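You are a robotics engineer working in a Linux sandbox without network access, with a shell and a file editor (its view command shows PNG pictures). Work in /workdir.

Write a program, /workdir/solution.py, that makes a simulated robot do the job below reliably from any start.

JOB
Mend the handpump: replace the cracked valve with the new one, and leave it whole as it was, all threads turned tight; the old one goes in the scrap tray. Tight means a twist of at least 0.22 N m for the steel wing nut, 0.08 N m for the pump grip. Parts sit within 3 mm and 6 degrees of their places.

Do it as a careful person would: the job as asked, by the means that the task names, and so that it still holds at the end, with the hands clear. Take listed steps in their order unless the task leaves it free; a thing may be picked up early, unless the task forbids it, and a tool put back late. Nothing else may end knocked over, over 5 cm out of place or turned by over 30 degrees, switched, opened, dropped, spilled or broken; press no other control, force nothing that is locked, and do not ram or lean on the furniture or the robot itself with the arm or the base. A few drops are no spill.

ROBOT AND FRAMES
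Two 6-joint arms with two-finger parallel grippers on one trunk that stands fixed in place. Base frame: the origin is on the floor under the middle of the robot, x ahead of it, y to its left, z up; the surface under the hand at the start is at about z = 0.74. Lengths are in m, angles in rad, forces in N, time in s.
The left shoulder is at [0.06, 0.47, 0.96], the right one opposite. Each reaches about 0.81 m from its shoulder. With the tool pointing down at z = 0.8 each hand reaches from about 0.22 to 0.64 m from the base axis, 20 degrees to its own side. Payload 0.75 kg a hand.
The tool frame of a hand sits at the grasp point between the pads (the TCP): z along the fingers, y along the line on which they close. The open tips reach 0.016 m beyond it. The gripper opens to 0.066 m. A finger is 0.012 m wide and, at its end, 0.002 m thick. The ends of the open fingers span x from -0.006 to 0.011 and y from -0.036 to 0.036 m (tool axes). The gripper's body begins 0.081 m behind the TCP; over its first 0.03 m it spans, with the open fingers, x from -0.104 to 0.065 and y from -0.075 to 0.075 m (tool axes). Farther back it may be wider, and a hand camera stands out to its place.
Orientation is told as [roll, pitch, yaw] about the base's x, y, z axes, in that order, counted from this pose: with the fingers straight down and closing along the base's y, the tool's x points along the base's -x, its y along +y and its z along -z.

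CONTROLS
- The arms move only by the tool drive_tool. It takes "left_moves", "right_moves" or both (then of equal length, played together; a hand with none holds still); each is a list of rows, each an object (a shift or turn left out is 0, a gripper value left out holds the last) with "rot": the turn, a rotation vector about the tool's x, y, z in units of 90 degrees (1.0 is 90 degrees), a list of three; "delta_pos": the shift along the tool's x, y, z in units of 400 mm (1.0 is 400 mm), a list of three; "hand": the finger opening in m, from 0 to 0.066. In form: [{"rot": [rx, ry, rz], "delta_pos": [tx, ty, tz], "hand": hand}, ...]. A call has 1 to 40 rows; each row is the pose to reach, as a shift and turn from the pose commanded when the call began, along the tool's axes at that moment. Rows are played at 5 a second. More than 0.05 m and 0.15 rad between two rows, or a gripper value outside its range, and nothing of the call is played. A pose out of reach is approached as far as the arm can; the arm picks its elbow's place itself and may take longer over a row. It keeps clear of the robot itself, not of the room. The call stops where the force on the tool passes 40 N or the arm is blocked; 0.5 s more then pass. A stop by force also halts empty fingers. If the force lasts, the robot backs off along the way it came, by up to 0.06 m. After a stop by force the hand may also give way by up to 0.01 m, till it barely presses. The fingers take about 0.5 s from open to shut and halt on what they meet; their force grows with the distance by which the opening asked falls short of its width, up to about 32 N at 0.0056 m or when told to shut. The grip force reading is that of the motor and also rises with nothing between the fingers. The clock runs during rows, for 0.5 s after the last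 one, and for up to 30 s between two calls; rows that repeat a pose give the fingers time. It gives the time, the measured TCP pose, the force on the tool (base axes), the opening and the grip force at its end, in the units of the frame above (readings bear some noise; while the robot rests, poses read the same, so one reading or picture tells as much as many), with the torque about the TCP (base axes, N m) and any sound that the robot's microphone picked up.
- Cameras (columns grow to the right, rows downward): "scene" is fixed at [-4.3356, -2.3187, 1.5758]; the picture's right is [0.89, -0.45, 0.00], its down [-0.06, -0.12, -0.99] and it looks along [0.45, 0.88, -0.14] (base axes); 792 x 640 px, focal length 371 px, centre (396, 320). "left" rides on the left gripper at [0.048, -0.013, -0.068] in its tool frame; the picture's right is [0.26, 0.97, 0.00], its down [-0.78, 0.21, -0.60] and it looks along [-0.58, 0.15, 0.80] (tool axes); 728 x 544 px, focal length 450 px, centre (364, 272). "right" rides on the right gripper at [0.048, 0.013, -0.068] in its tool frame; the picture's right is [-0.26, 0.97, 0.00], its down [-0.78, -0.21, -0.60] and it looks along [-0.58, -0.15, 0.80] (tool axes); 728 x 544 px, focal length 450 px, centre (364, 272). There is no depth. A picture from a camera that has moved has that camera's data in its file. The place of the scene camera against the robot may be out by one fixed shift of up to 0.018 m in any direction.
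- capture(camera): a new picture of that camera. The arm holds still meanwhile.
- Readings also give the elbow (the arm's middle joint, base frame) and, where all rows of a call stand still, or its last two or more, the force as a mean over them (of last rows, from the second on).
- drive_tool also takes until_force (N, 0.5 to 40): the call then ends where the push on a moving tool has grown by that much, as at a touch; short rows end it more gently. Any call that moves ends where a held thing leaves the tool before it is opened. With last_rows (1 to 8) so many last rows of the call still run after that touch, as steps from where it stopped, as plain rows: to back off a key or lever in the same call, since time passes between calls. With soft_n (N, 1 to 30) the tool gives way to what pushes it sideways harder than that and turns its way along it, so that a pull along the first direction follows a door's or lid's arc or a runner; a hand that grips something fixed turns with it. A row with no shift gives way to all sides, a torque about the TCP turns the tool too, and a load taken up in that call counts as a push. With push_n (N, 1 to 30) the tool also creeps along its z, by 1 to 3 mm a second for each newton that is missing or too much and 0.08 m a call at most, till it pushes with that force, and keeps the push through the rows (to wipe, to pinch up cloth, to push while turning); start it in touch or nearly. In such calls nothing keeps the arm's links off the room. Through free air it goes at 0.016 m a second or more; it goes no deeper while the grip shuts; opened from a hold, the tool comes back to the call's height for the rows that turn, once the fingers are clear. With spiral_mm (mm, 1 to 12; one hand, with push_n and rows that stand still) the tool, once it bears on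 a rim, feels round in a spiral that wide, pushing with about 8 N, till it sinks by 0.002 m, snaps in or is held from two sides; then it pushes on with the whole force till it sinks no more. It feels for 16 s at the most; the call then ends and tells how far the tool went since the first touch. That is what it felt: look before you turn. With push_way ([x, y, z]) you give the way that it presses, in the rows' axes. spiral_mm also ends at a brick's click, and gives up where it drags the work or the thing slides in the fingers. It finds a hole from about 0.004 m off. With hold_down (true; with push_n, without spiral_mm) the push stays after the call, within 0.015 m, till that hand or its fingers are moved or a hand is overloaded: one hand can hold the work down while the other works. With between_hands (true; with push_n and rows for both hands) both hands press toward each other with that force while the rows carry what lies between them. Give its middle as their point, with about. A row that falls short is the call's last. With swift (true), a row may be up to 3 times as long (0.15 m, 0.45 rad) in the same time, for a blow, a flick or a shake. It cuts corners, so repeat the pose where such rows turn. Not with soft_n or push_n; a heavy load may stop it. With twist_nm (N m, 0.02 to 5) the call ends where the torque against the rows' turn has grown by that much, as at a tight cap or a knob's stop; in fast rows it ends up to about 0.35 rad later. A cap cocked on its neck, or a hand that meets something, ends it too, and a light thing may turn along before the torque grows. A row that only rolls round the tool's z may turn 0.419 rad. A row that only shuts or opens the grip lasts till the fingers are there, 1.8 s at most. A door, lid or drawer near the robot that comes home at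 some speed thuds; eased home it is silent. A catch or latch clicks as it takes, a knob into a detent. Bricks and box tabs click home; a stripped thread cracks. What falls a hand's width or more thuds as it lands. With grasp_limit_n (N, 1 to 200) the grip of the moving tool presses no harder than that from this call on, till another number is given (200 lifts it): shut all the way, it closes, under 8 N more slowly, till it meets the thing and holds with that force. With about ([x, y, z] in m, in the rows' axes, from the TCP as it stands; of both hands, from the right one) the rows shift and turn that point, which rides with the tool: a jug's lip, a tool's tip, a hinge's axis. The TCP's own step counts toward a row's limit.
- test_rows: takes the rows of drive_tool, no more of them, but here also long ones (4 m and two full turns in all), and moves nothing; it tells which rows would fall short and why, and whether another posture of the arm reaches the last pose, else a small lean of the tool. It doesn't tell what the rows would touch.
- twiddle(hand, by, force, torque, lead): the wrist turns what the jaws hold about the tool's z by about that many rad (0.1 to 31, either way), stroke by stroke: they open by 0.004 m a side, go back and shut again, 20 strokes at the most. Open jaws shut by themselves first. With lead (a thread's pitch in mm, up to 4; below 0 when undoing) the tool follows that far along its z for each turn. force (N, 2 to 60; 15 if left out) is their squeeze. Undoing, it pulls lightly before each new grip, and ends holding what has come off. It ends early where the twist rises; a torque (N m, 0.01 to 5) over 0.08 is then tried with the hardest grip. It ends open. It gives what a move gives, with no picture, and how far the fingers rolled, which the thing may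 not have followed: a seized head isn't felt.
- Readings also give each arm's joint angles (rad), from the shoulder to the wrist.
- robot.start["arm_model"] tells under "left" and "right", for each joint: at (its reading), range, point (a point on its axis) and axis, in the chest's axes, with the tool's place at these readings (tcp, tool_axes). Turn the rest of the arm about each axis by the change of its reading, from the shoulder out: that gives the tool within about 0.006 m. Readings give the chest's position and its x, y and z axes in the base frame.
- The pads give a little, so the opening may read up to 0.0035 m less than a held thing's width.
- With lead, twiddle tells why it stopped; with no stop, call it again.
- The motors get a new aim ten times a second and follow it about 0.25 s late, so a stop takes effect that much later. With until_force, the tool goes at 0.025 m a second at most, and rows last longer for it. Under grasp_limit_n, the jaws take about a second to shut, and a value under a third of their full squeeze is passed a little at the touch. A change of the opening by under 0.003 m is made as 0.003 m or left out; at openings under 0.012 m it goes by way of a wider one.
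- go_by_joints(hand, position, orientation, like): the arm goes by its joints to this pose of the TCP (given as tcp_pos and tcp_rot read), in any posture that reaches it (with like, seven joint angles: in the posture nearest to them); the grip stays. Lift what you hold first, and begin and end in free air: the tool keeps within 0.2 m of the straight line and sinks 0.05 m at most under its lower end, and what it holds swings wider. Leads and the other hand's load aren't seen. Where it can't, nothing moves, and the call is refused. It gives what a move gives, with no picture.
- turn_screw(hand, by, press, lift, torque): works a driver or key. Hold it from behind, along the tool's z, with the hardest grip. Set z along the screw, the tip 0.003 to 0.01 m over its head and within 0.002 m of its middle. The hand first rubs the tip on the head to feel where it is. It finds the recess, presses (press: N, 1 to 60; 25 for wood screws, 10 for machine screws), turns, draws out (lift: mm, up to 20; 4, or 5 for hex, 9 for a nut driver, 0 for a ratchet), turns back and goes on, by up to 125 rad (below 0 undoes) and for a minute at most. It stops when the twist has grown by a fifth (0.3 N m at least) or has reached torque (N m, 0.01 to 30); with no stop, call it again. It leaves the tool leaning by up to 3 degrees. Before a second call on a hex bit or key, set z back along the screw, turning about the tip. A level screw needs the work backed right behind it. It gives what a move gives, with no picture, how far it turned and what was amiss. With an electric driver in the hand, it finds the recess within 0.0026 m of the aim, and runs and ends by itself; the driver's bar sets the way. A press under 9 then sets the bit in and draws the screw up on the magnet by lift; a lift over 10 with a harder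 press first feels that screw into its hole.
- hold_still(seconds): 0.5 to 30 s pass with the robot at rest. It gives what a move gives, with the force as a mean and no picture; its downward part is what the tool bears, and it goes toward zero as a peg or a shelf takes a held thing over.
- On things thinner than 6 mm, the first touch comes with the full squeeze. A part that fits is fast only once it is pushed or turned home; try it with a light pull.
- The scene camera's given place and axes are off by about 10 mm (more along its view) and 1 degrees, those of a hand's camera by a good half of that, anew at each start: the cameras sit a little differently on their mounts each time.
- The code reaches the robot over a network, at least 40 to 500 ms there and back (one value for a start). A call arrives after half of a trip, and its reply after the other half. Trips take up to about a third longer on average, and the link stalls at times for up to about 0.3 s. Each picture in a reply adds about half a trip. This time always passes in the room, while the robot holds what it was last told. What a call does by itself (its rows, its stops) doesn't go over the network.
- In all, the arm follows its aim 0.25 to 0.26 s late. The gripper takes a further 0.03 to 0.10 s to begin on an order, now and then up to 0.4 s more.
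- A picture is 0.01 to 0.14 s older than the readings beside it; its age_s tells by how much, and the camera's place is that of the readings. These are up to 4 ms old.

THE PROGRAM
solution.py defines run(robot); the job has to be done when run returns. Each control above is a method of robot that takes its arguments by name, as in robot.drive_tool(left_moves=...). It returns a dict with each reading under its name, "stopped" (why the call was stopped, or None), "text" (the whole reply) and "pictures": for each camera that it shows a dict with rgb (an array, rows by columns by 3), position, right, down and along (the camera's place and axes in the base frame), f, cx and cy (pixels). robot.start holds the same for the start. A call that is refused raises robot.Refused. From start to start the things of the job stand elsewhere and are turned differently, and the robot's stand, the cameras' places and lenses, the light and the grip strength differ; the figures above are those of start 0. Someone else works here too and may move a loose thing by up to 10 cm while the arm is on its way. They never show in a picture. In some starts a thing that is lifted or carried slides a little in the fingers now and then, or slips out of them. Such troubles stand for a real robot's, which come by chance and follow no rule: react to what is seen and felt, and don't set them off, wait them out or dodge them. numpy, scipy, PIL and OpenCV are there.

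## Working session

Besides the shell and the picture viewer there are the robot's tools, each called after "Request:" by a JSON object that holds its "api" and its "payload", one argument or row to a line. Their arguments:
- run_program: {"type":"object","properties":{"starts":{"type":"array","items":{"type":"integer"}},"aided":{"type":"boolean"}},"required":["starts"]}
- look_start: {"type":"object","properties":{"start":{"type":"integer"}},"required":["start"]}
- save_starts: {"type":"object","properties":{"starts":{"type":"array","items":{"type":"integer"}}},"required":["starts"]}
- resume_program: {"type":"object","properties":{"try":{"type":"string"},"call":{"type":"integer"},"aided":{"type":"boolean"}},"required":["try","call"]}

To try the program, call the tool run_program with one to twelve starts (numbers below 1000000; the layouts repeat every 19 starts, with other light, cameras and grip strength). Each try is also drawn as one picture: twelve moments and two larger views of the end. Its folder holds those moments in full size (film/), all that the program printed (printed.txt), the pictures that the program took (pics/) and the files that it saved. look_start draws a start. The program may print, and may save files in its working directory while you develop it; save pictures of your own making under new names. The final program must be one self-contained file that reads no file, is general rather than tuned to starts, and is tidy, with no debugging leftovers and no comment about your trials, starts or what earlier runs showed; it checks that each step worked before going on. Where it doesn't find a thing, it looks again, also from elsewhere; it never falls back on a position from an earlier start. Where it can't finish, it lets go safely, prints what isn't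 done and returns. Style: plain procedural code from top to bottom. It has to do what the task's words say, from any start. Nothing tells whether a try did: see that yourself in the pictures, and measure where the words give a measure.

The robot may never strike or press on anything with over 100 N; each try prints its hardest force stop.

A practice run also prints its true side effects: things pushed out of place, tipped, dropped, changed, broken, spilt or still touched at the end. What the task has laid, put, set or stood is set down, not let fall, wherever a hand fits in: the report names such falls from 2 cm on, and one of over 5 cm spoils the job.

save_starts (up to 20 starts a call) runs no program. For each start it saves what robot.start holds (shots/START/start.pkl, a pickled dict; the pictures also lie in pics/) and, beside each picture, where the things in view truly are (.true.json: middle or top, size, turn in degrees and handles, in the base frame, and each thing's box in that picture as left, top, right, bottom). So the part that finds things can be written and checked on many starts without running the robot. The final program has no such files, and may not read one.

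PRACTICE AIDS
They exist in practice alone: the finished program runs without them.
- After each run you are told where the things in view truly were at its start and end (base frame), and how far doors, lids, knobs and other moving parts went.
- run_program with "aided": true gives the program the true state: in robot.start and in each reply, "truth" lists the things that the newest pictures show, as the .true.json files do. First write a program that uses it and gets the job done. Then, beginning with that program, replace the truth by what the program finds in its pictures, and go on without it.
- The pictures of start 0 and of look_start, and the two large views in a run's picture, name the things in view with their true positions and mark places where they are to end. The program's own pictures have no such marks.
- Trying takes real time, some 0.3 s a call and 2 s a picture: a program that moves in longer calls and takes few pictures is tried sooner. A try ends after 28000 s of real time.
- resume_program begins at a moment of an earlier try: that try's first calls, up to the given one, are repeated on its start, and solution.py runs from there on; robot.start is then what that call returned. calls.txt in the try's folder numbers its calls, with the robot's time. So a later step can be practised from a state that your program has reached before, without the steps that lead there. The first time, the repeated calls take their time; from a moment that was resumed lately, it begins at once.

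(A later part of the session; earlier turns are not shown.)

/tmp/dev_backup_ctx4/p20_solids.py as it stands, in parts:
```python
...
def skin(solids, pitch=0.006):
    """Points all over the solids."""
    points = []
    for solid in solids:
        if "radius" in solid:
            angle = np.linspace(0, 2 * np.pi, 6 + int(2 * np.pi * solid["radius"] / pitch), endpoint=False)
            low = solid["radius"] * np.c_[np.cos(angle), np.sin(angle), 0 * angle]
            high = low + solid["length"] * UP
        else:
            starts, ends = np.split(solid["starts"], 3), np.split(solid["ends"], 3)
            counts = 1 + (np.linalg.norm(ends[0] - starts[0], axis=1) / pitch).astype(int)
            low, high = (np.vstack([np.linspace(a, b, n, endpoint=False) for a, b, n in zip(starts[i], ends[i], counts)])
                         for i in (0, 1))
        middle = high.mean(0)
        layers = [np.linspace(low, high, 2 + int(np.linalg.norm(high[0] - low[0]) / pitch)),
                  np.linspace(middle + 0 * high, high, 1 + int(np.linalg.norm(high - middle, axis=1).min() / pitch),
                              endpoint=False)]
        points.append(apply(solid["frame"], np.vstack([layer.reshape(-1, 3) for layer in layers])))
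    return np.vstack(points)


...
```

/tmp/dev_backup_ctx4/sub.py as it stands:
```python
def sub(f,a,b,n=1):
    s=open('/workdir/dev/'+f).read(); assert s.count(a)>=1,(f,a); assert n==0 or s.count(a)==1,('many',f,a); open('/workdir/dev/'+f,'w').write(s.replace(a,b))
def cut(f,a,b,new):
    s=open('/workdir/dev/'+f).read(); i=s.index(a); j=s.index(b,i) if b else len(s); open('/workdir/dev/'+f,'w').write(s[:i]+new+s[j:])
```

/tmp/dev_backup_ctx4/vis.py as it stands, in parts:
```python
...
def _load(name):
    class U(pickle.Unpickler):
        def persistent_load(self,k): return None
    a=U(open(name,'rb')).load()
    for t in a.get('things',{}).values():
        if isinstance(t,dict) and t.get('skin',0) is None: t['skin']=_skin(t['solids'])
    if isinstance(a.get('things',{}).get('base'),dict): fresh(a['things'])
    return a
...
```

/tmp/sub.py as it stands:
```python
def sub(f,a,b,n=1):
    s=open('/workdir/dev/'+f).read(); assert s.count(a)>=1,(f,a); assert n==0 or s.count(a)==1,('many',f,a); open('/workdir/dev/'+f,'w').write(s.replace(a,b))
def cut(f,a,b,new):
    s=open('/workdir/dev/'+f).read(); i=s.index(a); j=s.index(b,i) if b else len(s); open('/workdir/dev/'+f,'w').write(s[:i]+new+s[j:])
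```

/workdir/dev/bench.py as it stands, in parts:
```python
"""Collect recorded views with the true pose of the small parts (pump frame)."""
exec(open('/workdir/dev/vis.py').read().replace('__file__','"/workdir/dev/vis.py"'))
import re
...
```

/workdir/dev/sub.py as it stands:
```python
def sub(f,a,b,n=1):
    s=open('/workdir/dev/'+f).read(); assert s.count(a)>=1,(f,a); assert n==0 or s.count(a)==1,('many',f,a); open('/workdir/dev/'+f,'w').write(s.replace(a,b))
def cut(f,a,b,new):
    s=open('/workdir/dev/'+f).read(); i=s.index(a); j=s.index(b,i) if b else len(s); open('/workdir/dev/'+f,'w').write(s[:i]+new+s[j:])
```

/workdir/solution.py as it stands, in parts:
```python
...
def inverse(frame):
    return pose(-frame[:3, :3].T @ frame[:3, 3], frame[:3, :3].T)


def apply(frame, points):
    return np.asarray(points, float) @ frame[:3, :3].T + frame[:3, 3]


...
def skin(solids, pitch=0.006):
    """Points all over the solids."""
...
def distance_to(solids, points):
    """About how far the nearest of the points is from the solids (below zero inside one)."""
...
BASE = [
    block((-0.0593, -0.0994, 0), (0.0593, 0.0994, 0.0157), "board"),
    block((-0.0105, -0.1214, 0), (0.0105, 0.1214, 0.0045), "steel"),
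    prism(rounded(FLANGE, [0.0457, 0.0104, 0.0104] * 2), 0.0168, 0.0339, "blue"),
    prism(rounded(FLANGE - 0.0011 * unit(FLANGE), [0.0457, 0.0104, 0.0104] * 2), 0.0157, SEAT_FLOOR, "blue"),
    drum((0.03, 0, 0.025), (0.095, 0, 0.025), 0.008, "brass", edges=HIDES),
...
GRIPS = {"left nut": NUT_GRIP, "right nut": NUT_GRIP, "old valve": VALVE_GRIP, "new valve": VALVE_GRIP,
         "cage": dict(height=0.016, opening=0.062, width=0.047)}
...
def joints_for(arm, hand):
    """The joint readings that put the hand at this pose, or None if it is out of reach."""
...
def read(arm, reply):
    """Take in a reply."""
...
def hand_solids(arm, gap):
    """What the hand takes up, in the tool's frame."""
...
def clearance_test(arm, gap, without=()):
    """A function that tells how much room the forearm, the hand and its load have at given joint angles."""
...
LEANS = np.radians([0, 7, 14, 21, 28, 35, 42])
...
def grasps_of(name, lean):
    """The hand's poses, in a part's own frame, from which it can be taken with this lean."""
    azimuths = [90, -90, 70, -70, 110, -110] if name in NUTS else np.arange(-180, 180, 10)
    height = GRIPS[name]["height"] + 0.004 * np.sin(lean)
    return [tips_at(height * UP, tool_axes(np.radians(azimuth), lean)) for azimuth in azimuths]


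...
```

```bash
cd /workdir; cd runs/034_start0; grep -n "#####\|=====" log.txt; awk '/##### put the cracked/{f=1} f' log.txt | grep -v TRUTH | cut -c1-220 | head -70
```

```text
1:##### find the pump, the new valve and the scrap tray
324:===== checkpoint 1 t=121.7
325:##### take off the left wing nut
417:===== checkpoint 2 t=233.2
418:##### take off the right wing nut
508:===== checkpoint 3 t=353.7
509:##### lift off barrel, head and cover
583:===== checkpoint 4 t=428.9
584:##### take out the cage
624:===== checkpoint 5 t=462.6
625:##### put the cracked valve in the scrap tray
##### put the cracked valve in the scrap tray
   leg [-0.16  0.15  0.08] 0.0
   . l t=468.9 n=14 p=[-182.31  376.28  359.65] gap=61.7 F=[-0.3  0.2 -2. ] T=[-0.01 -0.05  0.06] lag=[-0.58 -0.67 -1.39  0.16  0.31 -0.48]  
   leg [-0.18  0.38  0.36] 0.0
   . l t=473.9 n=17 p=[-73.39  41.51 116.54] gap=65.7 F=[-1.7  1.2  1.3] T=[ 0.02  0.05 -0.04] lag=[ 0.11 -0.31 -0.62 -0.07 -0.1  -0.09]  
picture 41 left t=473.9
sight 0.85 532 off [-0.51 -0.53 -1.01] 0.28
refit old valve 0.91 103 0.05 [ 0.38 -0.38 35.32] yaw 0.0 moved [ 0.38 -0.38  0.32] [-0.04 -0.27  0.  ]
   leg [-0.07  0.04  0.12] 0.0
   . l t=481.4 n=17 p=[-183.11  376.18  360.44] gap=65.7 F=[ 2.8 -1.2  1.5] T=[-0.03 -0.01  0.02] lag=[-0.5  -0.46 -0.57  0.05  0.18 -0.43]  
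   leg [-0.18  0.38  0.36] 0.0
   . l t=486.4 n=17 p=[-72.31  41.67 115.42] gap=65.7 F=[-0.5  1.   1.1] T=[ 0.04  0.03 -0.01] lag=[ 0.18 -0.51 -0.56  0.09  0.1  -0.05]  
picture 42 left t=486.4
sight 0.85 533 off [-0.57 -0.03 -0.87] 0.23
refit old valve 0.93 104 0.05 [ 0.32 -0.32 35.36] yaw 0.0 moved [ 0.32 -0.32  0.36] [-0.03 -0.03  0.  ]
   leg [-0.07  0.04  0.12] 0.0
   . l t=493.9 n=17 p=[-181.39  376.84  359.15] gap=65.7 F=[ 2.3 -0.5  1.9] T=[ 0.01 -0.03  0.08] lag=[-0.36 -0.92 -0.41  0.07  0.22 -0.19]  
   leg [-0.18  0.38  0.36] 0.0
   . l t=499.3 n=19 p=[-72.88  -1.58 128.56] gap=65.7 F=[-2.   3.3  0.3] T=[ 0.03  0.06 -0.03] lag=[ 0.21 -0.39 -0.91 -0.17 -0.55  0.45]  
picture 43 left t=499.3
sight 0.84 482 off [ 0.29 -0.16  0.13] 0.04
refit old valve 0.97 115 0.07 [ 0.53 -0.06 35.24] yaw -0.0 moved [ 0.53 -0.06  0.24] [ 0.24 -0.41 -0.  ]
   leg [-0.07 -0.    0.13] 0.0
   . l t=507.3 n=19 p=[-182.58  375.46  361.11] gap=65.7 F=[1.9 0.  1.9] T=[-0.01 -0.04  0.07] lag=[-0.79 -0.47 -0.38  0.19  0.17 -0.68]  
   leg [-0.18  0.38  0.36] 0.0
   . l t=512.7 n=19 p=[-73.65  -0.34 126.19] gap=65.7 F=[-2.1  3.3  0.9] T=[ 0.03  0.03 -0.05] lag=[ 0.28 -0.29 -1.57 -0.27  0.06  0.42]  
picture 44 left t=512.7
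sight 0.83 466 off [ 0.35 -0.22  0.17] 0.09
refit old valve 0.96 115 0.06 [ 0.6  -0.01 35.2 ] yaw -0.0 moved [ 0.6  -0.01  0.2 ] [ 0.39 -0.61  0.  ]
   leg [-0.07 -0.    0.13] 0.0
   . l t=521.8 n=19 p=[-181.59  375.59  361.07] gap=65.7 F=[ 2.8 -1.9  1.4] T=[ 0.03 -0.01  0.04] lag=[-0.67 -0.63 -0.25  0.08  0.24 -0.57]  
   leg [-0.18  0.38  0.36] 0.0
   . l t=527.2 n=19 p=[-71.88  -1.72 124.78] gap=65.7 F=[-2.9  2.7 -0.1] T=[ 0.05  0.01 -0.02] lag=[ 0.39 -0.72 -1.1  -0.43  0.17  0.46]  
picture 45 left t=527.2
sight 0.84 475 off [ 0.29 -0.08  0.2 ] 0.04
refit old valve 0.95 111 0.07 [ 0.56 -0.04 35.19] yaw -0.0 moved [ 0.56 -0.04  0.19] [ 0.2  -0.59  0.  ]
   leg [-0.07 -0.    0.12] 0.0
   . l t=535.0 n=19 p=[-180.7   376.87  361.76] gap=65.7 F=[ 2.3 -0.3  0.9] T=[ 0.04 -0.02  0.05] lag=[-0.36 -0.97  0.16  0.07 -0.06 -0.21]  
Traceback (most recent call last):
  File "solution.py", line 2113, in run
    step(left)
    ~~~~^^^^^^
  File "solution.py", line 1998, in scrap_old_valve
    for _ in attempts(left, name, 6):
             ~~~~~~~~^^^^^^^^^^^^^^^
  File "solution.py", line 1942, in attempts
    raise Trouble(f"the {name} would not stay in the fingers or in its place")
<run_path>.Trouble: the old valve would not stay in the fingers or in its place
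```

```bash
cd /workdir; diff <(sed -n '/^def fetch/,$p' dev/old/ctx3/p65_carry.py 2>/dev/null) <(sed -n '/^def fetch/,$p' dev/p65_carry.py); ls dev/old dev/old/*; grep -n "def scrap_old_valve" -A32 runs/026_start0/solution.py 2>/dev/null | head -50; ls runs/026_start0 | head
```

```text
dev/old/p00_head.py
dev/old/p10_math.py
dev/old/p20_solids.py
dev/old/p25_parts.py
dev/old/p30_fit.py
dev/old/p40_arm.py
dev/old/p45_paths.py
dev/old/p50_calib.py
dev/old/p60_things.py
dev/old/p65_carry.py
dev/old/p70_nuts.py
dev/old/p72_stack.py

dev/old:
ctx3
ctx4
p00_head.py
p10_math.py
p20_solids.py
p25_parts.py
p30_fit.py
p40_arm.py
p45_paths.py
p50_calib.py
p60_things.py
p65_carry.py
p70_nuts.py
p72_stack.py

dev/old/ctx3:
ba.py
ba0.npy
ba0.py
body0.py
dev_hooks.py
e1.py
e2.py
e3.py
fing0.py
fing1.py
kerr.py
kerr2.py
kin0.py
lib0.py
m2.py
m3.py
m4.py
m5.py
m6.py
m7.py
m8.py
m9.py
mk.sh
model0.py
old
p00_head.py
p10_math.py
p20_solids.py
p25_parts.py
p30_fit.py
p40_arm.py
p45_paths.py
p50_calib.py
p60_things.py
p65_carry.py
p70_nuts.py
p72_stack.py
pump1.pkl
pump1.py
pump2.pkl
pump2.py
pump3.pkl
rect0.py
s.py
vis.py
x1.py
x2.py
x3.py
x4.py
x5.py
x6.py

dev/old/ctx4:
dev_hooks.py
p00_head.py
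p10_math.py
p20_solids.py
p25_parts.py
p30_fit.py
p40_arm.py
p45_paths.py
p50_calib.py
p60_things.py
p65_carry.py
p70_nuts.py
p72_stack.py
p75_job.py
pump1.py
pump2.py
pump3.py
1894:def scrap_old_valve(left):
1895-    things, name = left["things"], "old valve"
1896-    for _ in attempts(left, name, 6):
1897-        try:
1898-            if in_tray(things):
1899-                return
1900-            place = apply(things["tray"]["at"], TRAY_FLOOR * UP)
1901-            costs = [(min([lean + cost for lean, cost in leans_for(one, name, place).items()] + [np.inf]), one)
1902-                     for one in (left, left["other"])]
1903-            arm = left if costs[0][0] < max(costs[1][0], 0.65) else left["other"]
1904-            fetch(arm, name, place)
1905-            at = bring_over(arm, name, place, 0.07)
1906-            view = look(arm)
1907-            see_in_hand(arm, view, name)
1908-            if not spot(arm, view, "tray", place, 0.1):
1909-                find(arm, "tray")
1910-            floor = apply(things["tray"]["at"], TRAY_FLOOR * UP)
1911-            if np.linalg.norm(floor - place) > 0.012 or apart(place_of(things[name]), above(at, 0.07))[0] > 0.012:
1912-                raise Slipped("the tray is not where it was")
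1913-            lower(arm, name, pose(floor, at[:3, :3]))
1914-            if not (best_fit(arm, look(arm), name, [things[name]["at"]], ANY_WAY, least=0.4) and in_tray(things)):
1915-                raise Slipped("the old valve is not seen in the tray")
1916-            make_way(left["other"])
1917-            return
1918-        except Slipped as slip:
1919-            print(slip)
1920-
1921-
1922-def in_tray(things):
1923-    valve = things["old valve"]
1924-    return not valve["holder"] and (np.abs((inverse(things["tray"]["at"]) @ valve["at"])[:3, 3]) < [0.05, 0.035, 0.015]).all()
1925-
1926-
calls.txt
film
film.png
log.txt
pics
printed.txt
solution.py
state01.pkl
state02.pkl
state03.pkl
```

```bash
cd /workdir; cat dev/vis.py; diff runs/026_start0/solution.py solution.py | grep -n "SEAT\|VALVE\|valve" | head -30
```

```text
import json,os,glob
here=os.path.dirname(os.path.abspath(__file__))
for f in ['p00_head.py','p10_math.py','p20_solids.py','p25_parts.py','p30_fit.py','p40_arm.py','p45_paths.py','p50_calib.py']+sorted(os.path.basename(f) for f in glob.glob(here+'/p[67]*.py')):
    exec(compile(open(os.path.join(here,f)).read(),f,'exec'))
np.set_printoptions(precision=4, suppress=True, linewidth=170)
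def loadpic(path):
    c=json.load(open(path.replace('.png','.json'))); c['rgb']=cv2.imread(path)[...,::-1].copy()
    v=prepare(c); v['raw']=c['rgb']
    A=np.array([c['right'],c['down'],c['along']]).T
    u,_,w=np.linalg.svd(A)
    return v,pose(c['position'],u@w)
def overlay(view,solids,camera,scale=1,reach=3,crop=None,im=None):
    pts,px,n,a,b=visible_edges(view,solids,camera,4)
    off,clear=search_edges(view,px,n,a,b,reach)
    if im is None: im=cv2.resize(view['raw'][...,::-1],None,fx=scale,fy=scale,interpolation=cv2.INTER_CUBIC)
    for p,o,c in zip(px,off,clear):
        col=(0,255,0) if c>0 and abs(o)<1 else (0,255,255) if c>0 else (255,0,255)
        cv2.circle(im,tuple(int(x) for x in np.round(((p+.5)*scale-.5)*16)),14,col,-1,cv2.LINE_AA,4)
    return im
def sheet(ims,cols,path='/workdir/v/t.png',rot=True,scale=1):
    ims=[cv2.rotate(i,cv2.ROTATE_180) if rot else i for i in ims]
    if scale!=1: ims=[cv2.resize(i,None,fx=scale,fy=scale,interpolation=cv2.INTER_AREA if scale<1 else cv2.INTER_CUBIC) for i in ims]
    while len(ims)%cols: ims.append(ims[0]*0)
    cv2.imwrite(path,np.vstack([np.hstack(ims[i:i+cols]) for i in range(0,len(ims),cols)]))
import pickle,glob
def _load(name):
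    class U(pickle.Unpickler):
        def persistent_load(self,k): return None
    a=U(open(name,'rb')).load()
    for t in a.get('things',{}).values():
        if isinstance(t,dict) and t.get('skin',0) is None: t['skin']=_skin(t['solids'])
    if isinstance(a.get('things',{}).get('base'),dict): fresh(a['things'])
    return a
def fresh(T):
    for k,S in SHAPES.items(): T[k]['solids']=S
_sk={}
def _skin(s):
    k=pickle.dumps(s)
    if k not in _sk: _sk[k]=skin(s)
    return _sk[k]
def runviews(run):
    """views of a run: dict n -> (view, arm dict, camera in pump frame)"""
    d='/workdir/runs/'+run
    pk=sorted(glob.glob(d+'/view*.pkl')); out={}
    arms=[_load(p) for p in pk]
    pics=sorted(glob.glob(d+'/pics/*_left.png')+glob.glob(d+'/pics/*_right.png'),key=lambda f:int(os.path.basename(f).split('_')[0]))[-len(pk):]
    for i,(a,f) in enumerate(zip(arms,pics)):
        out[i+1]=(f,a)
    return out
def rv(run,n,_c={}):
    if run not in _c: _c[run]=runviews(run)
    f,a=_c[run][n]; v,_=loadpic(f); v.update(joints=a['joints'],gap=a['gap'],file=f,camera=hand_at(a)@a['mount'])
    return v,a,hand_at(a)@a['mount']
def note(*a): pass
def trace(*a): pass
def keep(*a): pass
2:>     post(0, SEAT_FLOOR, SEAT_RIM - 0.0002, 0.0212, "black", bore=0.0208, edges=HIDES),  # its inner wall lies in shade
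5:< OLD_VALVE = [post(0, 0, 0.0036, 0.0203, "black")] + STEM
6:< NEW_VALVE = [post(0, 0, 0.0036, 0.0203, "leather")] + STEM
9:> OLD_VALVE = [post(0, 0, 0.0036, 0.0203, "black"), post(0, 0.0048, 0.0056, 0.0119, "brass"), STEM]
10:> NEW_VALVE = [post(0, 0, 0.0036, 0.0203, "leather"), post(0, 0.0036, 0.0056, 0.0119, "brass"), STEM]
```

```bash
cd /workdir; cat > /tmp/a.py <<'E'
exec(open('/workdir/dev/vis.py').read().replace('__file__','"/workdir/dev/vis.py"'))
L=_load('runs/034_start0/state05.pkl'); T=L['things']
name='old valve'
print(T[name]['at'], T[name]['holder'])
room=clearance_test(L,GRIPS[name]['opening'],[name])
for lean in LEANS:
    r=[]
    for g in grasps_of(name,lean):
        j=joints_for(L,T[name]['at']@g)
        if j is not None: r.append(room(j))
    print(np.degrees(lean),len(r),max(r) if r else None)
for i,s in enumerate(BASE):
    p=skin([s]); 
    g=grasps_of(name,0.2)[18]
    print(i,distance_to(hand_solids(L,0.028),apply(inverse(T[name]['at']@g),p)))
E
python /tmp/a.py; diff runs/026_start0/solution.py solution.py | sed -n 1,30p
```

```text
[[1.    0.    0.    0.   ]
 [0.    1.    0.    0.   ]
 [0.    0.    1.    0.035]
 [0.    0.    0.    1.   ]] None
0.0 34 0.00020000000000033186
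7.0 33 0.00020420564514123107
14.0 27 -0.0024001814551295186
21.0 23 0.00025704180177504865
28.0 21 0.00017363537887101627
35.0 19 0.00039956850661512777
42.0 16 0.000430661959328265
0 0.02596046002052152
1 0.038385505113839445
2 0.009639139977541282
3 0.008598839990971975
4 0.026928183566410364
5 0.0015265518305228008
6 0.0002719414480973556
7 0.008587652612351539
8 -0.011811841052172284
9 -0.011811841052172284
263a264
>     post(0, SEAT_FLOOR, SEAT_RIM - 0.0002, 0.0212, "black", bore=0.0208, edges=HIDES),  # its inner wall lies in shade
297,299c298,300
< STEM = [post(0, 0.0036, 0.0056, 0.0119, "brass"), post(0, 0.0056, 0.0223, 0.0069, "brass", edges=CREASES)]
< OLD_VALVE = [post(0, 0, 0.0036, 0.0203, "black")] + STEM
< NEW_VALVE = [post(0, 0, 0.0036, 0.0203, "leather")] + STEM
---
> STEM = post(0, 0.0056, 0.0218, 0.0069, "brass", edges=CREASES)
> OLD_VALVE = [post(0, 0, 0.0036, 0.0203, "black"), post(0, 0.0048, 0.0056, 0.0119, "brass"), STEM]
> NEW_VALVE = [post(0, 0, 0.0036, 0.0203, "leather"), post(0, 0.0036, 0.0056, 0.0119, "brass"), STEM]
492a494,497
> def way_of(normals):
>     return np.round(np.arctan2(normals[:, 1], normals[:, 0]) * 8 / np.pi).astype(int) % 8
> 
> 
511d515
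<             ways = np.round(np.arctan2(normals[some, 1], normals[some, 0]) * 8 / np.pi).astype(int) % 8
513c517
<             scores = maps[ways, pixels[..., 1], pixels[..., 0]].mean(1)
---
>             scores = maps[way_of(normals[some]), pixels[..., 1], pixels[..., 0]].mean(1)
567c571
<                things=things, sightings=[], load=0.0, grip=OPEN, pressing=0, floor=ABOVE_ALL,
---
>                things=things, sightings=[], barred=[], load=0.0, grip=OPEN, pressing=0, floor=ABOVE_ALL,
688,690c692,694
< def follow(arm, path, lead=None):
<     """The commands that take the joints along a path."""
<     aims, last = [], arm["joints"]
---
```

```bash
cd /workdir/dev; python - <<'E'
from sub import *
sub('p20_solids.py','''        middle = high.mean(0)
        layers = [np.linspace(low, high, 2 + int(np.linalg.norm(high[0] - low[0]) / pitch)),
                  np.linspace(middle + 0 * high, high, 1 + int(np.linalg.norm(high - middle, axis=1).min() / pitch),
                              endpoint=False)]
''','''        middle = high.mean(0)
        rings = 0 if solid.get("bore") else 1 + int(np.linalg.norm(high - middle, axis=1).min() / pitch)
        layers = [np.linspace(low, high, 2 + int(np.linalg.norm(high[0] - low[0]) / pitch)),
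                  np.linspace(middle + 0 * high, high, rings, endpoint=False)]
''')
E
cd ..; sed -i 's/L=_load(\(.*\)); T=L\[.things.\]/L=_load(\1); T=L["things"]\nfor k in T: T[k]["skin"]=skin(T[k]["solids"])/' /tmp/a.py; python /tmp/a.py | head -12; cd runs/034_start14;  awk '/##### take off the right/{f=1} f' log.txt | grep -v TRUTH | cut -c1-250 | head -150
```

```text
[[1.    0.    0.    0.   ]
 [0.    1.    0.    0.   ]
 [0.    0.    1.    0.035]
 [0.    0.    0.    1.   ]] None
0.0 34 0.003763688571800563
7.0 33 0.0035766623339229947
14.0 27 -0.0024001814551295186
21.0 23 0.002167633351714323
28.0 21 0.003533613737850416
35.0 19 0.0032583066134227647
42.0 16 0.0029040944543104064
0 0.02596046002052152
##### take off the right wing nut
fork right nut 0.4710144151178298 (np.float64(15.999999999999995), np.float64(-14.48234089693586))
   leg [-0.16  0.01  0.27] 0.0
   leg [-0.16  0.07  0.06] 0.0
   . l t=270.1 n=17 p=[ -0.39 -58.45 209.96] gap=26.3 F=[-2.6  3.3 -0.6] T=[-0.02  0.07 -0.02] lag=[-0.08 -0.5  -1.08 -0.29  0.07  0.54]  
picture 31 left t=270.1
sight 0.76 129 off [-0.17  1.85 -0.82] 0.74
refit right nut 0.83 155 0.01 [  0.68 -59.43 161.71] yaw 1.3 moved [ 0.68  0.57 -0.29] [-0.18  0.27  1.31]
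   . l t=277.1 n=23 p=[ -3.67 -59.56 185.81] gap=25.9 F=[ 3.9 -4.4 -0.1] T=[ 0.12  0.06 -0.05] lag=[ 0.14 -1.92 -0.83 -0.03  0.09  0.43]  
stroke right nut 157.0 height 0.25711917149169855 twist 0.07356585437528393
   . l t=283.9 n=31 p=[ -2.48 -56.33 186.19] gap=25.9 F=[-1.7  1.8 -1.4] T=[ 0.04  0.01 -0.06] lag=[-0.09 -1.89 -0.85 -0.29 -0.31  0.78]  
stroke right nut 180.0 height 0.8807194843209434 twist 0.06698910301319588
   . l t=289.3 n=24 p=[ -3.36 -59.08 186.98] gap=25.9 F=[ 4.6 -4.5  1.3] T=[ 0.01  0.13 -0.02] lag=[ 0.21 -2.01 -0.65 -0.1  -0.12  0.56]  
stroke right nut 180.0 height 1.505081942025887 twist 0.013500388234954943
   . l t=294.6 n=23 p=[ -1.64 -56.06 187.28] gap=25.9 F=[ 0.  -2.  -1.3] T=[ 0.07 -0.04 -0.05] lag=[-0.1  -1.85 -1.   -0.03 -0.06  0.76]  
stroke right nut 180.0 height 2.128749380700296 twist 0.0676231644841432
   . l t=299.8 n=23 p=[ -4.14 -58.11 188.19] gap=25.9 F=[ 1.3 -1.1 -0.1] T=[ 0.03  0.   -0.05] lag=[ 0.2  -1.91 -0.81 -0.05 -0.34  0.96]  
stroke right nut 179.0 height 2.7517388234836715 twist 0.05560191257646575
   . l t=305.1 n=23 p=[ -1.62 -56.93 187.76] gap=25.9 F=[ 3.6 -4.3 -0.1] T=[ 0.04  0.06 -0.11] lag=[-0.09 -2.05 -0.75 -0.24 -0.08  0.44]  
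stroke right nut 180.0 height 3.376521302760492 twist 0.11236252658365724
   . l t=310.4 n=23 p=[ -3.36 -58.14 189.86] gap=25.9 F=[ 1.4 -1.8  0. ] T=[ 0.03  0.01 -0.07] lag=[ 0.33 -2.01 -0.53 -0.3  -0.42  0.99]  
stroke right nut 179.0 height 3.999400017835892 twist 0.07432245786020995
   . l t=315.6 n=23 p=[ -2.98 -58.72 190.31] gap=25.9 F=[ 4.4 -4.6  1.6] T=[ 0.04  0.09 -0.05] lag=[ 0.27 -1.92 -0.79 -0.13  0.01  0.86]  
stroke right nut 180.0 height 4.62272374303064 twist 0.05221210891380008
   . l t=320.8 n=23 p=[ -3.43 -58.42 190.42] gap=25.9 F=[ 1.9 -1.5 -0.7] T=[ 0.    0.01 -0.02] lag=[ 0.32 -2.03 -0.62 -0.24 -0.29  0.94]  
stroke right nut 179.0 height 5.245792807466047 twist 0.018764219559722902
   . l t=326.1 n=23 p=[ -3.23 -57.88 190.93] gap=25.9 F=[ 2.4 -1.9 -0.5] T=[ 0.11  0.06 -0.05] lag=[ 0.34 -1.97 -0.76 -0.2  -0.24  0.78]  
stroke right nut 180.0 height 5.869403392167551 twist 0.0707889001361517
   . l t=331.3 n=23 p=[ -2.74 -59.13 192.56] gap=25.9 F=[ 4.4 -4.2  1.1] T=[ 0.09  0.04 -0.05] lag=[ 0.19 -1.99 -0.61  0.09 -0.02  0.75]  
stroke right nut 180.0 height 6.493121380863509 twist 0.06779931381378253
   . l t=336.5 n=23 p=[ 22.18 -32.13 202.16] gap=25.2 F=[ 0.3  7.1 -1. ] T=[ 0.07 -0.08 -0.01] lag=[ 2.77 -1.3  -0.36  0.96 -0.43  1.04]  
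stroke right nut 179.0 height 7.1158202986313475 twist 0.03173801003636842
   . l t=341.9 n=24 p=[ -2.1  -58.95 199.88] gap=25.9 F=[ 2.  -2.3  0.8] T=[ 0.09  0.1  -0.04] lag=[ 0.31 -1.4  -0.63 -0.09  0.02  0.75]  
stroke right nut 180.0 height 7.4 twist 0.05375796207256784
   . l t=346.1 n=18 p=[ -3.77 -59.52 193.1 ] gap=25.9 F=[-1.5  0.9 -2.4] T=[ 0.   -0.04  0.  ] lag=[ 0.18 -2.22 -0.3  -0.18 -0.42  0.93]  
stroke right nut 82.0 height 7.4 twist 0.002507710441497329
   . l t=347.1 n=2 p=[ -2.32 -58.29 216.81] gap=25.9 F=[-4.7  5.4 -1.6] T=[-0.01 -0.05  0.02] lag=[-0.1  -0.38 -1.32 -0.28  0.09 -0.29]  
picture 32 left t=347.1
sight 0.7 102 off [-1.29 -1.01 -0.19] 0.8
refit right nut 0.89 169 0.03 [  0.13 -59.55 169.29] yaw -117.3 moved [ 0.13  0.45 -0.11] [0.08 0.1  7.56]
   . l t=351.9 n=9 p=[ -3.37 -59.48 192.82] gap=25.9 F=[ 0.4 -0.2 -2.7] T=[ 0.   -0.06  0.  ] lag=[ 0.22 -2.31 -0.16 -0.22 -0.46  0.91]  
stroke right nut 44.0 height 7.4 twist 0.0037825882644934995
   . l t=353.1 n=2 p=[ -1.82 -59.03 216.32] gap=25.9 F=[-5.8  5.5 -2.5] T=[ 0.01 -0.06  0.03] lag=[-0.19 -0.57 -1.08 -0.03  0.15 -0.23]  
   leg [-0.   -0.06  0.22] 0.0
   . l t=357.5 n=10 p=[ -7.22 -62.12 232.08] gap=29.9 F=[ 0.6 -0.1  1.2] T=[0.   0.04 0.06] lag=[ 0.38 -0.83 -0.41 -0.79  0.15 -0.31]  
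picture 33 left t=357.5
sight 0.76 132 off [-1.71  1.21  0.36] 1.33
refit right nut 0.95 147 0.02 [  0.58 -60.44 170.03] yaw -63.3 moved [ 0.58 -0.44  0.63] [-0.21  0.03  9.55]
   . l t=361.2 n=5 p=[ -5.73 -63.99 200.44] gap=29.9 F=[-3.2  7.  -0.5] T=[ 0.    0.04 -0.01] lag=[ 0.29 -0.39 -1.34 -0.41  0.41  0.07]  
   . l t=362.8 n=5 p=[ -5.77 -64.11 191.97] gap=29.9 F=[ 5.  -6.9  1.8] T=[0.02 0.1  0.02] lag=[ 0.26 -2.51  0.69 -0.42 -0.54  0.5 ]  
   . l t=364.0 n=2 p=[ -5.77 -63.07 191.13] gap=16.6 F=[ 2.3 -2.5 -0.1] T=[ 0.05  0.01 -0.01] lag=[ 0.28 -2.01 -0.51 -0.27  0.   -0.12]  
   leg [-0.2   0.02  0.19] 0.0
   leg [-0.01 -0.06  0.19] 0.0
   . l t=373.5 n=34 p=[-73.52 -57.77 176.74] gap=0.0 F=[-2.5  2.4 -1.1] T=[-0.04 -0.02 -0.01] lag=[  -7.3   -15.47   60.72   78.76  -44.76 -133.08] stopped in row 13 (left hand): the held thing left the tool; the commanded pose is now the measured on
   leg [-0.07 -0.06  0.18] 0.0
   . l t=377.6 n=4 p=[-149.38  -35.3   186.45] gap=65.9 F=[ 1.7 -1.9 -0.7] T=[ 0.   -0.06  0.04] lag=[ 0.2  -1.92 -0.87  0.31  0.33 -0.18]  
picture 34 left t=377.6
refit right nut 0.05 4 0.25 [-74.48 -54.88   0.01] yaw -120.7 moved [0.87 0.77 0.01] [-0.    0.    0.29]
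likely [(0.35, array([-0.18, -0.13])), (0.34, array([-0.07,  0.03])), (0.34, array([-0.18, -0.04])), (0.33, array([ 0.13, -0.04]))]
refit right nut 0.23 22 0.2 [-185.18 -131.43    0.01] yaw -0.0 moved [-1.76 -2.29  0.01] [-0.    0.   -0.01]
refit right nut 0.21 18 0.24 [-68.88  28.58   0.02] yaw 1.8 moved [ 2.15 -0.07  0.02] [-0.    0.    1.76]
refit right nut 0.23 25 0.19 [-185.21  -37.41    0.  ] yaw -0.0 moved [-1.79 -1.22  0.  ] [ 0.   -0.   -0.01]
refit right nut 0.09 2 0.25 [125.43 -40.5   -0.01] yaw 120.8 moved [-0.23  2.18 -0.01] [-0.   0.   0.8]
   leg [-0.15 -0.04  0.19] 0.0
   . l t=395.4 n=7 p=[-147.77  -82.43  186.55] gap=65.9 F=[-3.5  5.3 -1.3] T=[ 0.   -0.04  0.03] lag=[ 0.29 -0.59 -0.88  0.24 -0.03  0.51]  
picture 35 left t=395.4
likely [(0.41, array([ 0.16, -0.08])), (0.4, array([ 0.16, -0.08])), (0.39, array([ 0.16, -0.05])), (0.39, array([ 0.15, -0.05]))]
refit right nut 0.0 0 0.27 [162.14 -77.24   0.  ] yaw 48.0 moved [0. 0. 0.] [0. 0. 0.]
refit right nut 0.0 0 0.27 [159.98 -81.56   0.  ] yaw 0.0 moved [0. 0. 0.] [0. 0. 0.]
refit right nut 0.07 2 0.27 [161.63 -50.56  -0.01] yaw 144.0 moved [-0.51  0.77 -0.01] [-0.   -0.    0.02]
refit right nut 0.07 1 0.27 [148.93 -45.21   0.  ] yaw 97.3 moved [-0.25  1.8   0.  ] [0.   0.   1.25]
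   leg [-0.15 -0.08  0.19] 0.0
   . l t=415.3 n=18 p=[-112.75   37.03  237.  ] gap=65.9 F=[ 4.3 -4.2  0.2] T=[-0.02 -0.04  0.  ] lag=[-0.09 -1.78 -0.27 -0.18  0.08 -0.19]  
picture 36 left t=415.3
likely [(0.41, array([-0.31,  0.03])), (0.37, array([-0.31,  0.03])), (0.37, array([-0.31,  0.01])), (0.35, array([-0.31,  0.04]))]
refit right nut 0.0 0 0.0 [-310.53   27.05    0.  ] yaw 156.0 moved [0. 0. 0.] [0. 0. 0.]
refit right nut 0.0 0 0.22 [-310.53   27.05    0.  ] yaw 36.0 moved [0. 0. 0.] [0. 0. 0.]
refit right nut 0.38 6 0.23 [-310.43   13.76    0.  ] yaw 23.8 moved [ 0.1  -0.37  0.  ] [-0.   -0.   -0.22]
refit right nut 0.0 0 0.0 [-310.53   45.14    0.  ] yaw 12.0 moved [0. 0. 0.] [0. 0. 0.]
   leg [-0.11  0.04  0.24] 0.0
   . l t=430.7 n=6 p=[-199.42  -55.12  186.78] gap=65.9 F=[-2.1  4.  -0.4] T=[ 0.04 -0.01 -0.04] lag=[ 0.11 -0.47 -0.88  0.21 -0.02  0.47]  
picture 37 left t=430.7
likely [(0.37, array([-0.32, -0.18])), (0.34, array([-0.07,  0.05])), (0.34, array([-0.19,  0.02])), (0.33, array([-0.06,  0.09]))]
refit right nut 0.0 0 0.24 [-317.62 -184.68    0.  ] yaw 120.0 moved [0. 0. 0.] [0. 0. 0.]
refit right nut 0.25 11 0.25 [-75.46  52.31  -0.02] yaw 0.2 moved [-1.78 -0.48 -0.02] [-0.    0.    0.17]
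refit right nut 0.24 10 0.22 [-186.92   20.94    0.  ] yaw -0.6 moved [1.18 0.53 0.  ] [-0.   -0.   -0.61]
refit right nut 0.0 0 0.25 [-60.73  93.8    0.  ] yaw 144.0 moved [0. 0. 0.] [0. 0. 0.]
   leg [-0.2  -0.06  0.19] 0.0
   . l t=448.9 n=7 p=[ -80.46 -154.57  126.81] gap=65.9 F=[-1.8  3.2 -0.4] T=[0.06 0.05 0.  ] lag=[-0.29 -0.72 -0.51 -0.17 -0.67  0.38]  
picture 38 left t=448.9
likely [(0.66, array([ 0.09, -0.3 ])), (0.64, array([ 0.09, -0.32])), (0.63, array([ 0.09, -0.29])), (0.58, array([ 0.1 , -0.31]))]
refit right nut 0.42 10 0.17 [  94.54 -296.56   -0.01] yaw 23.2 moved [ 1.31  2.49 -0.01] [ 0.    0.   -0.82]
refit right nut 0.43 12 0.18 [  93.59 -315.71   -0.01] yaw 13.9 moved [ 0.37  0.56 -0.01] [-0.  -0.   1.9]
refit right nut 0.39 11 0.19 [  94.18 -291.88    0.01] yaw 155.4 moved [0.96 0.71 0.01] [ 0.    0.   -0.56]
refit right nut 0.0 0 0.0 [ 103.99 -309.81    0.  ] yaw 168.0 moved [0. 0. 0.] [0. 0. 0.]
   leg [-0.04  0.1   0.25] 0.0
   leg [-0.08 -0.1   0.3 ] 0.0
   leg [-0.08 -0.16  0.13] 0.0
   . l t=479.3 n=19 p=[-41.42 102.62 151.16] gap=65.9 F=[ 0.2 -0.1  1.3] T=[0.02 0.02 0.01] lag=[-0.21 -0.24 -0.21  0.02 -0.29 -0.15]  
picture 39 left t=479.3
likely [(0.54, array([0.27, 0.02])), (0.49, array([0.25, 0.03])), (0.48, array([0.27, 0.01])), (0.45, array([ 0.31, -0.  ]))]
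refit right nut 0.15 8 0.25 [266.07  21.39   0.01] yaw 12.0 moved [0.71 0.75 0.01] [-0.    0.    0.04]
refit right nut 0.05 3 0.27 [252.37  28.38   0.05] yaw 10.6 moved [2.14 1.25 0.05] [ 0.    0.   -1.38]
refit right nut 0.13 6 0.26 [271.6    7.38  -0.  ] yaw 96.2 moved [-0.25 -0.29 -0.  ] [-0.    0.    0.24]
refit right nut 0.24 8 0.24 [307.25  -0.87   0.  ] yaw 131.8 moved [0.82 2.26 0.  ] [ 0.   -0.   -0.17]
   leg [-0.04  0.1   0.15] 0.0
   . l t=489.1 n=7 p=[-218.45  146.75  185.54] gap=65.9 F=[ 2.1 -2.7 -0.7] T=[-0.06 -0.05 -0.03] lag=[ 0.27 -1.27 -0.13 -0.08  0.25  0.18]  
picture 40 left t=489.1
likely [(0.35, array([-0.08,  0.  ])), (0.34, array([-0.07, -0.03])), (0.33, array([-0.02,  0.12])), (0.33, array([-0.18,  0.09]))]
refit right nut 0.18 9 0.23 [-71.79   3.55   0.05] yaw 1.2 moved [4.45 0.29 0.05] [-0.    0.    1.24]
refit right nut 0.24 17 0.27 [-66.64 -29.78   0.02] yaw 143.7 moved [ 0.99 -0.74  0.02] [ 0.   -0.   -0.28]
refit right nut 0.21 15 0.25 [-19.82 118.3    0.01] yaw 0.7 moved [ 0.43 -1.26  0.01] [-0.  -0.   0.7]
refit right nut 0.12 11 0.22 [-180.91   86.65   -0.01] yaw 23.3 moved [-1.3   1.56 -0.01] [-0.    0.   -0.66]
   leg [-0.22  0.15  0.19] 0.0
   . l t=499.3 n=9 p=[-14.03 250.2  186.46] gap=65.9 F=[-4.3  0.9 -0.3] T=[-0.05 -0.04  0.03] lag=[-0.22 -0.35 -1.01  0.14 -0.07 -0.14]  
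picture 41 left t=499.3
likely [(0.63, array([0.3 , 0.25])), (0.61, array([0.19, 0.35])), (0.6, array([0.19, 0.38])), (0.59, array([0.19, 0.35]))]
refit right nut 0.26 14 0.09 [304.97 254.28  -0.  ] yaw 120.3 moved [-0.26  2.28 -0.  ] [ 0.   -0.    0.32]
refit right nut 0.27 13 0.06 [188.11 350.28   0.  ] yaw 117.7 moved [ 1.63 -3.2   0.  ] [ 0.    0.   -2.26]
refit right nut 0.08 6 0.05 [191.34 380.14   0.02] yaw 169.2 moved [0.54 0.76 0.02] [-0.    0.    1.23]
refit right nut 0.18 11 0.12 [188.23 352.12   0.02] yaw -1.5 moved [ 1.74 -1.35  0.02] [ 0.    0.   -1.52]
   leg [-0.01  0.25  0.19] 0.0
   . l t=512.5 n=9 p=[-220.5   327.1   186.05] gap=65.9 F=[ 2.8 -0.3 -0.2] T=[-0.01  0.02 -0.03] lag=[-0.41 -0.82 -0.08  0.04  0.    0.06]  
picture 42 left t=512.5
likely [(0.41, array([-0.02,  0.35])), (0.37, array([-0.02,  0.38])), (0.37, array([-0.19,  0.54])), (0.36, array([-0.19,  0.54]))]
refit right nut 0.06 5 0.26 [-17.32 351.76   0.02] yaw 11.5 moved [1.56 0.05 0.02] [ 0.    0.   -0.52]
refit right nut 0.09 8 0.26 [-19.97 376.91  -0.02] yaw 0.1 moved [-1.08 -0.68 -0.02] [ 0.   -0.    0.11]
refit right nut 0.18 11 0.27 [-187.48  543.64    0.01] yaw 10.0 moved [ 1.77 -0.    0.01] [ 0.    0.   -1.95]
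refit right nut 0.06 4 0.26 [-187.79  540.21   -0.02] yaw 168.0 moved [-0.7  -1.27 -0.02] [-0.    0.    0.02]
   leg [-0.22  0.33  0.19] 0.0
   . l t=521.2 n=7 p=[-195.86  367.12  359.97] gap=65.9 F=[ 1.1  0.9 -1.5] T=[-0.03 -0.03  0.06] lag=[-0.32 -0.66 -1.21 -0.04  0.18 -0.29]  
   leg [-0.2  -0.58  0.36] 0.0
   . r t=526.5 n=20 p=[-197.24 -158.26  187.41] gap=65.9 F=[-1.9 -3.3 -0.6] T=[-0.03  0.02  0.04] lag=[ 0.06 -0.52 -0.96  0.25 -0.15 -0.14]  
picture 43 right t=526.5
likely [(0.51, array([-0.32, -0.04])), (0.47, array([-0.33, -0.03])), (0.43, array([-0.31, -0.03])), (0.43, array([ 0.02, -0.11]))]
refit right nut 0.09 3 0.26 [-321.44  -42.72    0.4 ] yaw 36.0 moved [-0.56  0.97  0.4 ] [-0.   -0.   -0.02]
refit right nut 0.0 0 0.26 [-327.36  -28.58    0.  ] yaw 60.0 moved [0. 0. 0.] [0. 0. 0.]
refit right nut 0.28 10 0.26 [-315.51  -33.39    0.15] yaw 165.6 moved [-1.1  -0.5   0.15] [-0.   -0.   -2.43]
refit right nut 0.03 2 0.24 [  24.51 -110.72    0.01] yaw 119.9 moved [ 0.04 -0.13  0.01] [ 0.    0.   -0.06]
   leg [-0.2  -0.16  0.19] 0.0
   . r t=537.5 n=8 p=[ -13.01 -257.28  188.02] gap=65.9 F=[-6.8 -4.5 -1.9] T=[ 0.04 -0.03 -0.06] lag=[-0.33 -0.16 -1.72  0.09  0.38 -0.43]  
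picture 44 right t=537.5
likely [(0.57, array([ 0.09, -0.29])), (0.56, array([ 0.09, -0.3 ])), (0.53, array([ 0.09, -0.27])), (0.5, array([ 0.09, -0.28]))]
refit right nut 0.57 10 0.18 [  95.42 -289.85    0.87] yaw -0.1 moved [3.25 1.68 0.87] [-0.    0.   -0.07]
refit right nut 0.24 11 0.16 [  93.59 -299.59    0.2 ] yaw 168.0 moved [1.42 0.59 0.2 ] [-0.    0.    0.02]
refit right nut 0.11 6 0.15 [  95.6  -273.58    1.02] yaw 24.0 moved [3.43 0.63 1.02] [-0.    0.    0.01]
refit right nut 0.41 20 0.25 [  93.   -276.41    0.16] yaw 155.2 moved [ 0.83 -0.03  0.16] [-0.   -0.   -0.78]
   leg [-0.01 -0.26  0.19] 0.0
   . r t=549.2 n=7 p=[-54.96 -96.31 124.91] gap=65.9 F=[ 3.9  6.  -0.8] T=[-0.01  0.01  0.03] lag=[ 0.09 -2.59  0.34  0.09 -0.66  0.09]  
picture 45 right t=549.2
```

```bash
cd /workdir/runs; for s in 1 10; do echo "=== $s"; n=$(grep -n "held thing left" 034_start$s/log.txt | head -1 | cut -d: -f1); sed -n "$((n-14)),$((n+40))p" 034_start$s/log.txt | cut -c1-230; done
```

```text
=== 1
=== 10
      TRUTH new valve [0.38, 0.153, 0.751] yaw -149.0 tilt 0 [0.74, 0.763]
      TRUTH pump barrel [0.49, 0.1, 0.82] yaw -90.0 tilt 0 [0.775, 0.865]
      TRUTH pump plunger [0.49, 0.1, 0.875] yaw -90.0 tilt 0 [0.809, 0.942]
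      TRUTH spout head [0.467, 0.1, 0.875] yaw -90.0 tilt 0 [0.858, 0.893]
      TRUTH pump cover [0.49, 0.1, 0.903] yaw -90.0 tilt 0 [0.893, 0.914]
      TRUTH steel wing nut [0.303, 0.169, 0.751] yaw 130.0 tilt 0 [0.74, 0.762]
      TRUTH steel wing nut [0.49, 0.04, 0.92] yaw -165.0 tilt 0 [0.909, 0.931]
      TRUTH pump grip [0.49, 0.1, 0.948] yaw -90.0 tilt 0 [0.932, 0.965]
      TRUTH scrap tray [0.63, -0.2, 0.755] yaw -90.0 tilt 0 [0.74, 0.77]
sight 0.88 213 off [-0.83  0.22 -0.27] 0.19
refit right nut 0.88 132 0.06 [  0.36 -59.75 169.59] yaw 105.7 moved [0.36 0.25 0.19] [0.06 0.04 1.62]
   . l t=326.3 n=5 p=[ -7.09 -62.55 200.69] gap=30.0 F=[ 0.6 -1.   1.6] T=[0.04 0.09 0.01] lag=[ 0.19 -0.38 -0.46 -0.26  0.05  0.24]  
   . l t=328.0 n=5 p=[ -4.55 -59.43 188.27] gap=30.0 F=[ 0.8 -0.9  1.5] T=[ 0.04  0.05 -0.02] lag=[-0.13 -0.35 -0.94 -0.27  0.44  0.35]  
   . l t=329.4 n=2 p=[ -4.62 -61.52 187.91] gap=16.3 F=[0.1 1.5 1.6] T=[-0.05 -0.02 -0.08] lag=[-0.22 -0.41 -0.91 -0.27  0.87  0.29]  
   . l t=331.0 n=6 p=[ -8.11 -63.85 220.62] gap=0.0 F=[ 0.1  1.3 -1.5] T=[-0.07 -0.03  0.01] lag=[ 0.15 -1.99 -1.28 -0.34  0.48 -0.45] stopped in row 6 (left hand): the held thing left the tool; the commanded pose is now the measu
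   leg [-0.01 -0.06  0.22] 0.0027
   . l t=337.2 n=8 p=[-63.57 -55.27 258.91] gap=65.9 F=[ 0.3  0.1 -1.9] T=[ 0.01 -0.06  0.04] lag=[-0.09 -2.18 -0.8  -0.05 -0.1  -0.34]  
picture 30 left t=337.2
      TRUTH new valve [0.38, 0.153, 0.751] yaw -149.0 tilt 0 [0.74, 0.763]
      TRUTH pump barrel [0.49, 0.1, 0.82] yaw -90.0 tilt 0 [0.775, 0.865]
      TRUTH pump plunger [0.49, 0.1, 0.875] yaw -90.0 tilt 0 [0.809, 0.942]
      TRUTH spout head [0.467, 0.1, 0.875] yaw -90.0 tilt 0 [0.858, 0.893]
      TRUTH pump cover [0.49, 0.1, 0.903] yaw -90.0 tilt 0 [0.893, 0.914]
      TRUTH steel wing nut [0.303, 0.169, 0.751] yaw 130.0 tilt 0 [0.74, 0.762]
      TRUTH steel wing nut [0.49, 0.04, 0.92] yaw -164.0 tilt 0 [0.909, 0.931]
      TRUTH pump grip [0.49, 0.1, 0.948] yaw -90.0 tilt 0 [0.932, 0.965]
      TRUTH scrap tray [0.63, -0.2, 0.755] yaw -90.0 tilt 0 [0.74, 0.77]
sight 0.88 554 off [-0.06 -0.05 -0.28] 0.07
refit right nut 0.0 0 0.23 [ -0.   -60.   202.36] yaw 105.8 moved [-0.  0. -0.] [-0. -0.  0.]
likely [(0.75, array([ 0.  , -0.06])), (0.59, array([ 0.  , -0.06])), (0.58, array([ 0.  , -0.06])), (0.58, array([ 0.  , -0.06]))]
refit right nut 0.0 0 0.23 [ -0.   -60.   202.36] yaw 105.8 moved [-0.  0. -0.] [-0. -0.  0.]
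refit right nut 0.97 100 0.05 [  1.26 -60.07 168.56] yaw 106.5 moved [ 0.26 -0.07  0.56] [ 0.08 -0.02 -1.45]
fork right nut 0.44946722356940594 (np.float64(18.000000000000007), np.float64(0.1781984061388445))
   leg [-0.06 -0.06  0.26] 0.0
   . l t=350.5 n=3 p=[ -1.86 -60.02 215.03] gap=25.9 F=[-0.3  1.2  0.9] T=[ 0.03  0.05 -0.03] lag=[-0.27 -0.68 -0.98 -0.15 -0.03  0.33]  
picture 31 left t=350.5
      TRUTH new valve [0.38, 0.153, 0.751] yaw -149.0 tilt 0 [0.74, 0.763]
      TRUTH pump barrel [0.49, 0.1, 0.82] yaw -90.0 tilt 0 [0.775, 0.865]
      TRUTH pump plunger [0.49, 0.1, 0.875] yaw -90.0 tilt 0 [0.809, 0.942]
      TRUTH spout head [0.467, 0.1, 0.875] yaw -90.0 tilt 0 [0.858, 0.893]
      TRUTH pump cover [0.49, 0.1, 0.903] yaw -90.0 tilt 0 [0.893, 0.914]
      TRUTH steel wing nut [0.303, 0.169, 0.751] yaw 130.0 tilt 0 [0.74, 0.762]
      TRUTH steel wing nut [0.49, 0.04, 0.92] yaw -164.0 tilt 0 [0.909, 0.931]
      TRUTH pump grip [0.49, 0.1, 0.948] yaw -90.0 tilt 0 [0.932, 0.965]
      TRUTH scrap tray [0.63, -0.2, 0.755] yaw -90.0 tilt 0 [0.74, 0.77]
sight 0.86 237 off [0.42 0.5  0.31] 0.26
refit right nut 0.93 153 0.06 [  0.88 -59.82 169.25] yaw 106.7 moved [0.88 0.18 0.69] [-0.09  0.15  0.17]
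   . l t=357.5 n=21 p=[ -2.53 -60.45 202.15] gap=25.9 F=[ 3.1 -3.6  0.6] T=[ 0.06  0.04 -0.07] lag=[ 0.25 -1.31 -0.42 -0.11 -0.01  0.58]  
stroke right nut 180.0 height 7.4 twist 0.08238107779458761
   . l t=361.6 n=17 p=[ -1.73 -57.31 193.89] gap=25.9 F=[ 0.5  0.1 -0.9] T=[ 0.    0.01 -0.03] lag=[-0.15 -1.99 -0.61 -0.05 -0.25  0.7 ]  
stroke right nut 43.0 height 7.4 twist 0.02856782985106065
   . l t=362.8 n=2 p=[ -4.09 -59.76 215.54] gap=25.9 F=[-5.5  6.6 -1.2] T=[-0.05 -0.06  0.04] lag=[ 0.27 -0.26 -1.78 -0.05  0.34 -0.35]  
picture 32 left t=362.8
      TRUTH new valve [0.38, 0.153, 0.751] yaw -149.0 tilt 0 [0.74, 0.763]
      TRUTH pump barrel [0.49, 0.1, 0.82] yaw -90.0 tilt 0 [0.775, 0.865]sed: invalid option -- '1'
Usage: sed [OPTION]... {script-only-if-no-other-script} [input-file]...

  -n, --quiet, --silent
                 suppress automatic printing of pattern space
      --debug
                 annotate program execution
  -e script, --expression=script
                 add the script to the commands to be executed
  -f script-file, --file=script-file
                 add the contents of script-file to the commands to be executed
  --follow-symlinks
                 follow symlinks when processing in place
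  -i[SUFFIX], --in-place[=SUFFIX]
                 edit files in place (makes backup if SUFFIX supplied)
  -l N, --line-length=N
                 specify the desired line-wrap length for the 'l' command
  --posix
                 disable all GNU extensions.
  -E, -r, --regexp-extended
                 use extended regular expressions in the script
                 (for portability use POSIX -E).
  -s, --separate
                 consider files as separate rather than as a single,
                 continuous long stream.
      --sandbox
                 operate in sandbox mode (disable e/r/w commands).
  -u, --unbuffered
                 load minimal amounts of data from the input files and flush
                 the output buffers more often
  -z, --null-data
                 separate lines by NUL characters
      --help     display this help and exit
      --version  output version information and exit

If no -e, --expression, -f, or --file option is given, then the first
non-option argument is taken as the sed script to interpret.  All
remaining arguments are names of input files; if no input files are
specified, then the standard input is read.

GNU sed home page: <https://www.gnu.org/software/sed/>.
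General help using GNU software: <https://www.gnu.org/gethelp/>.
```

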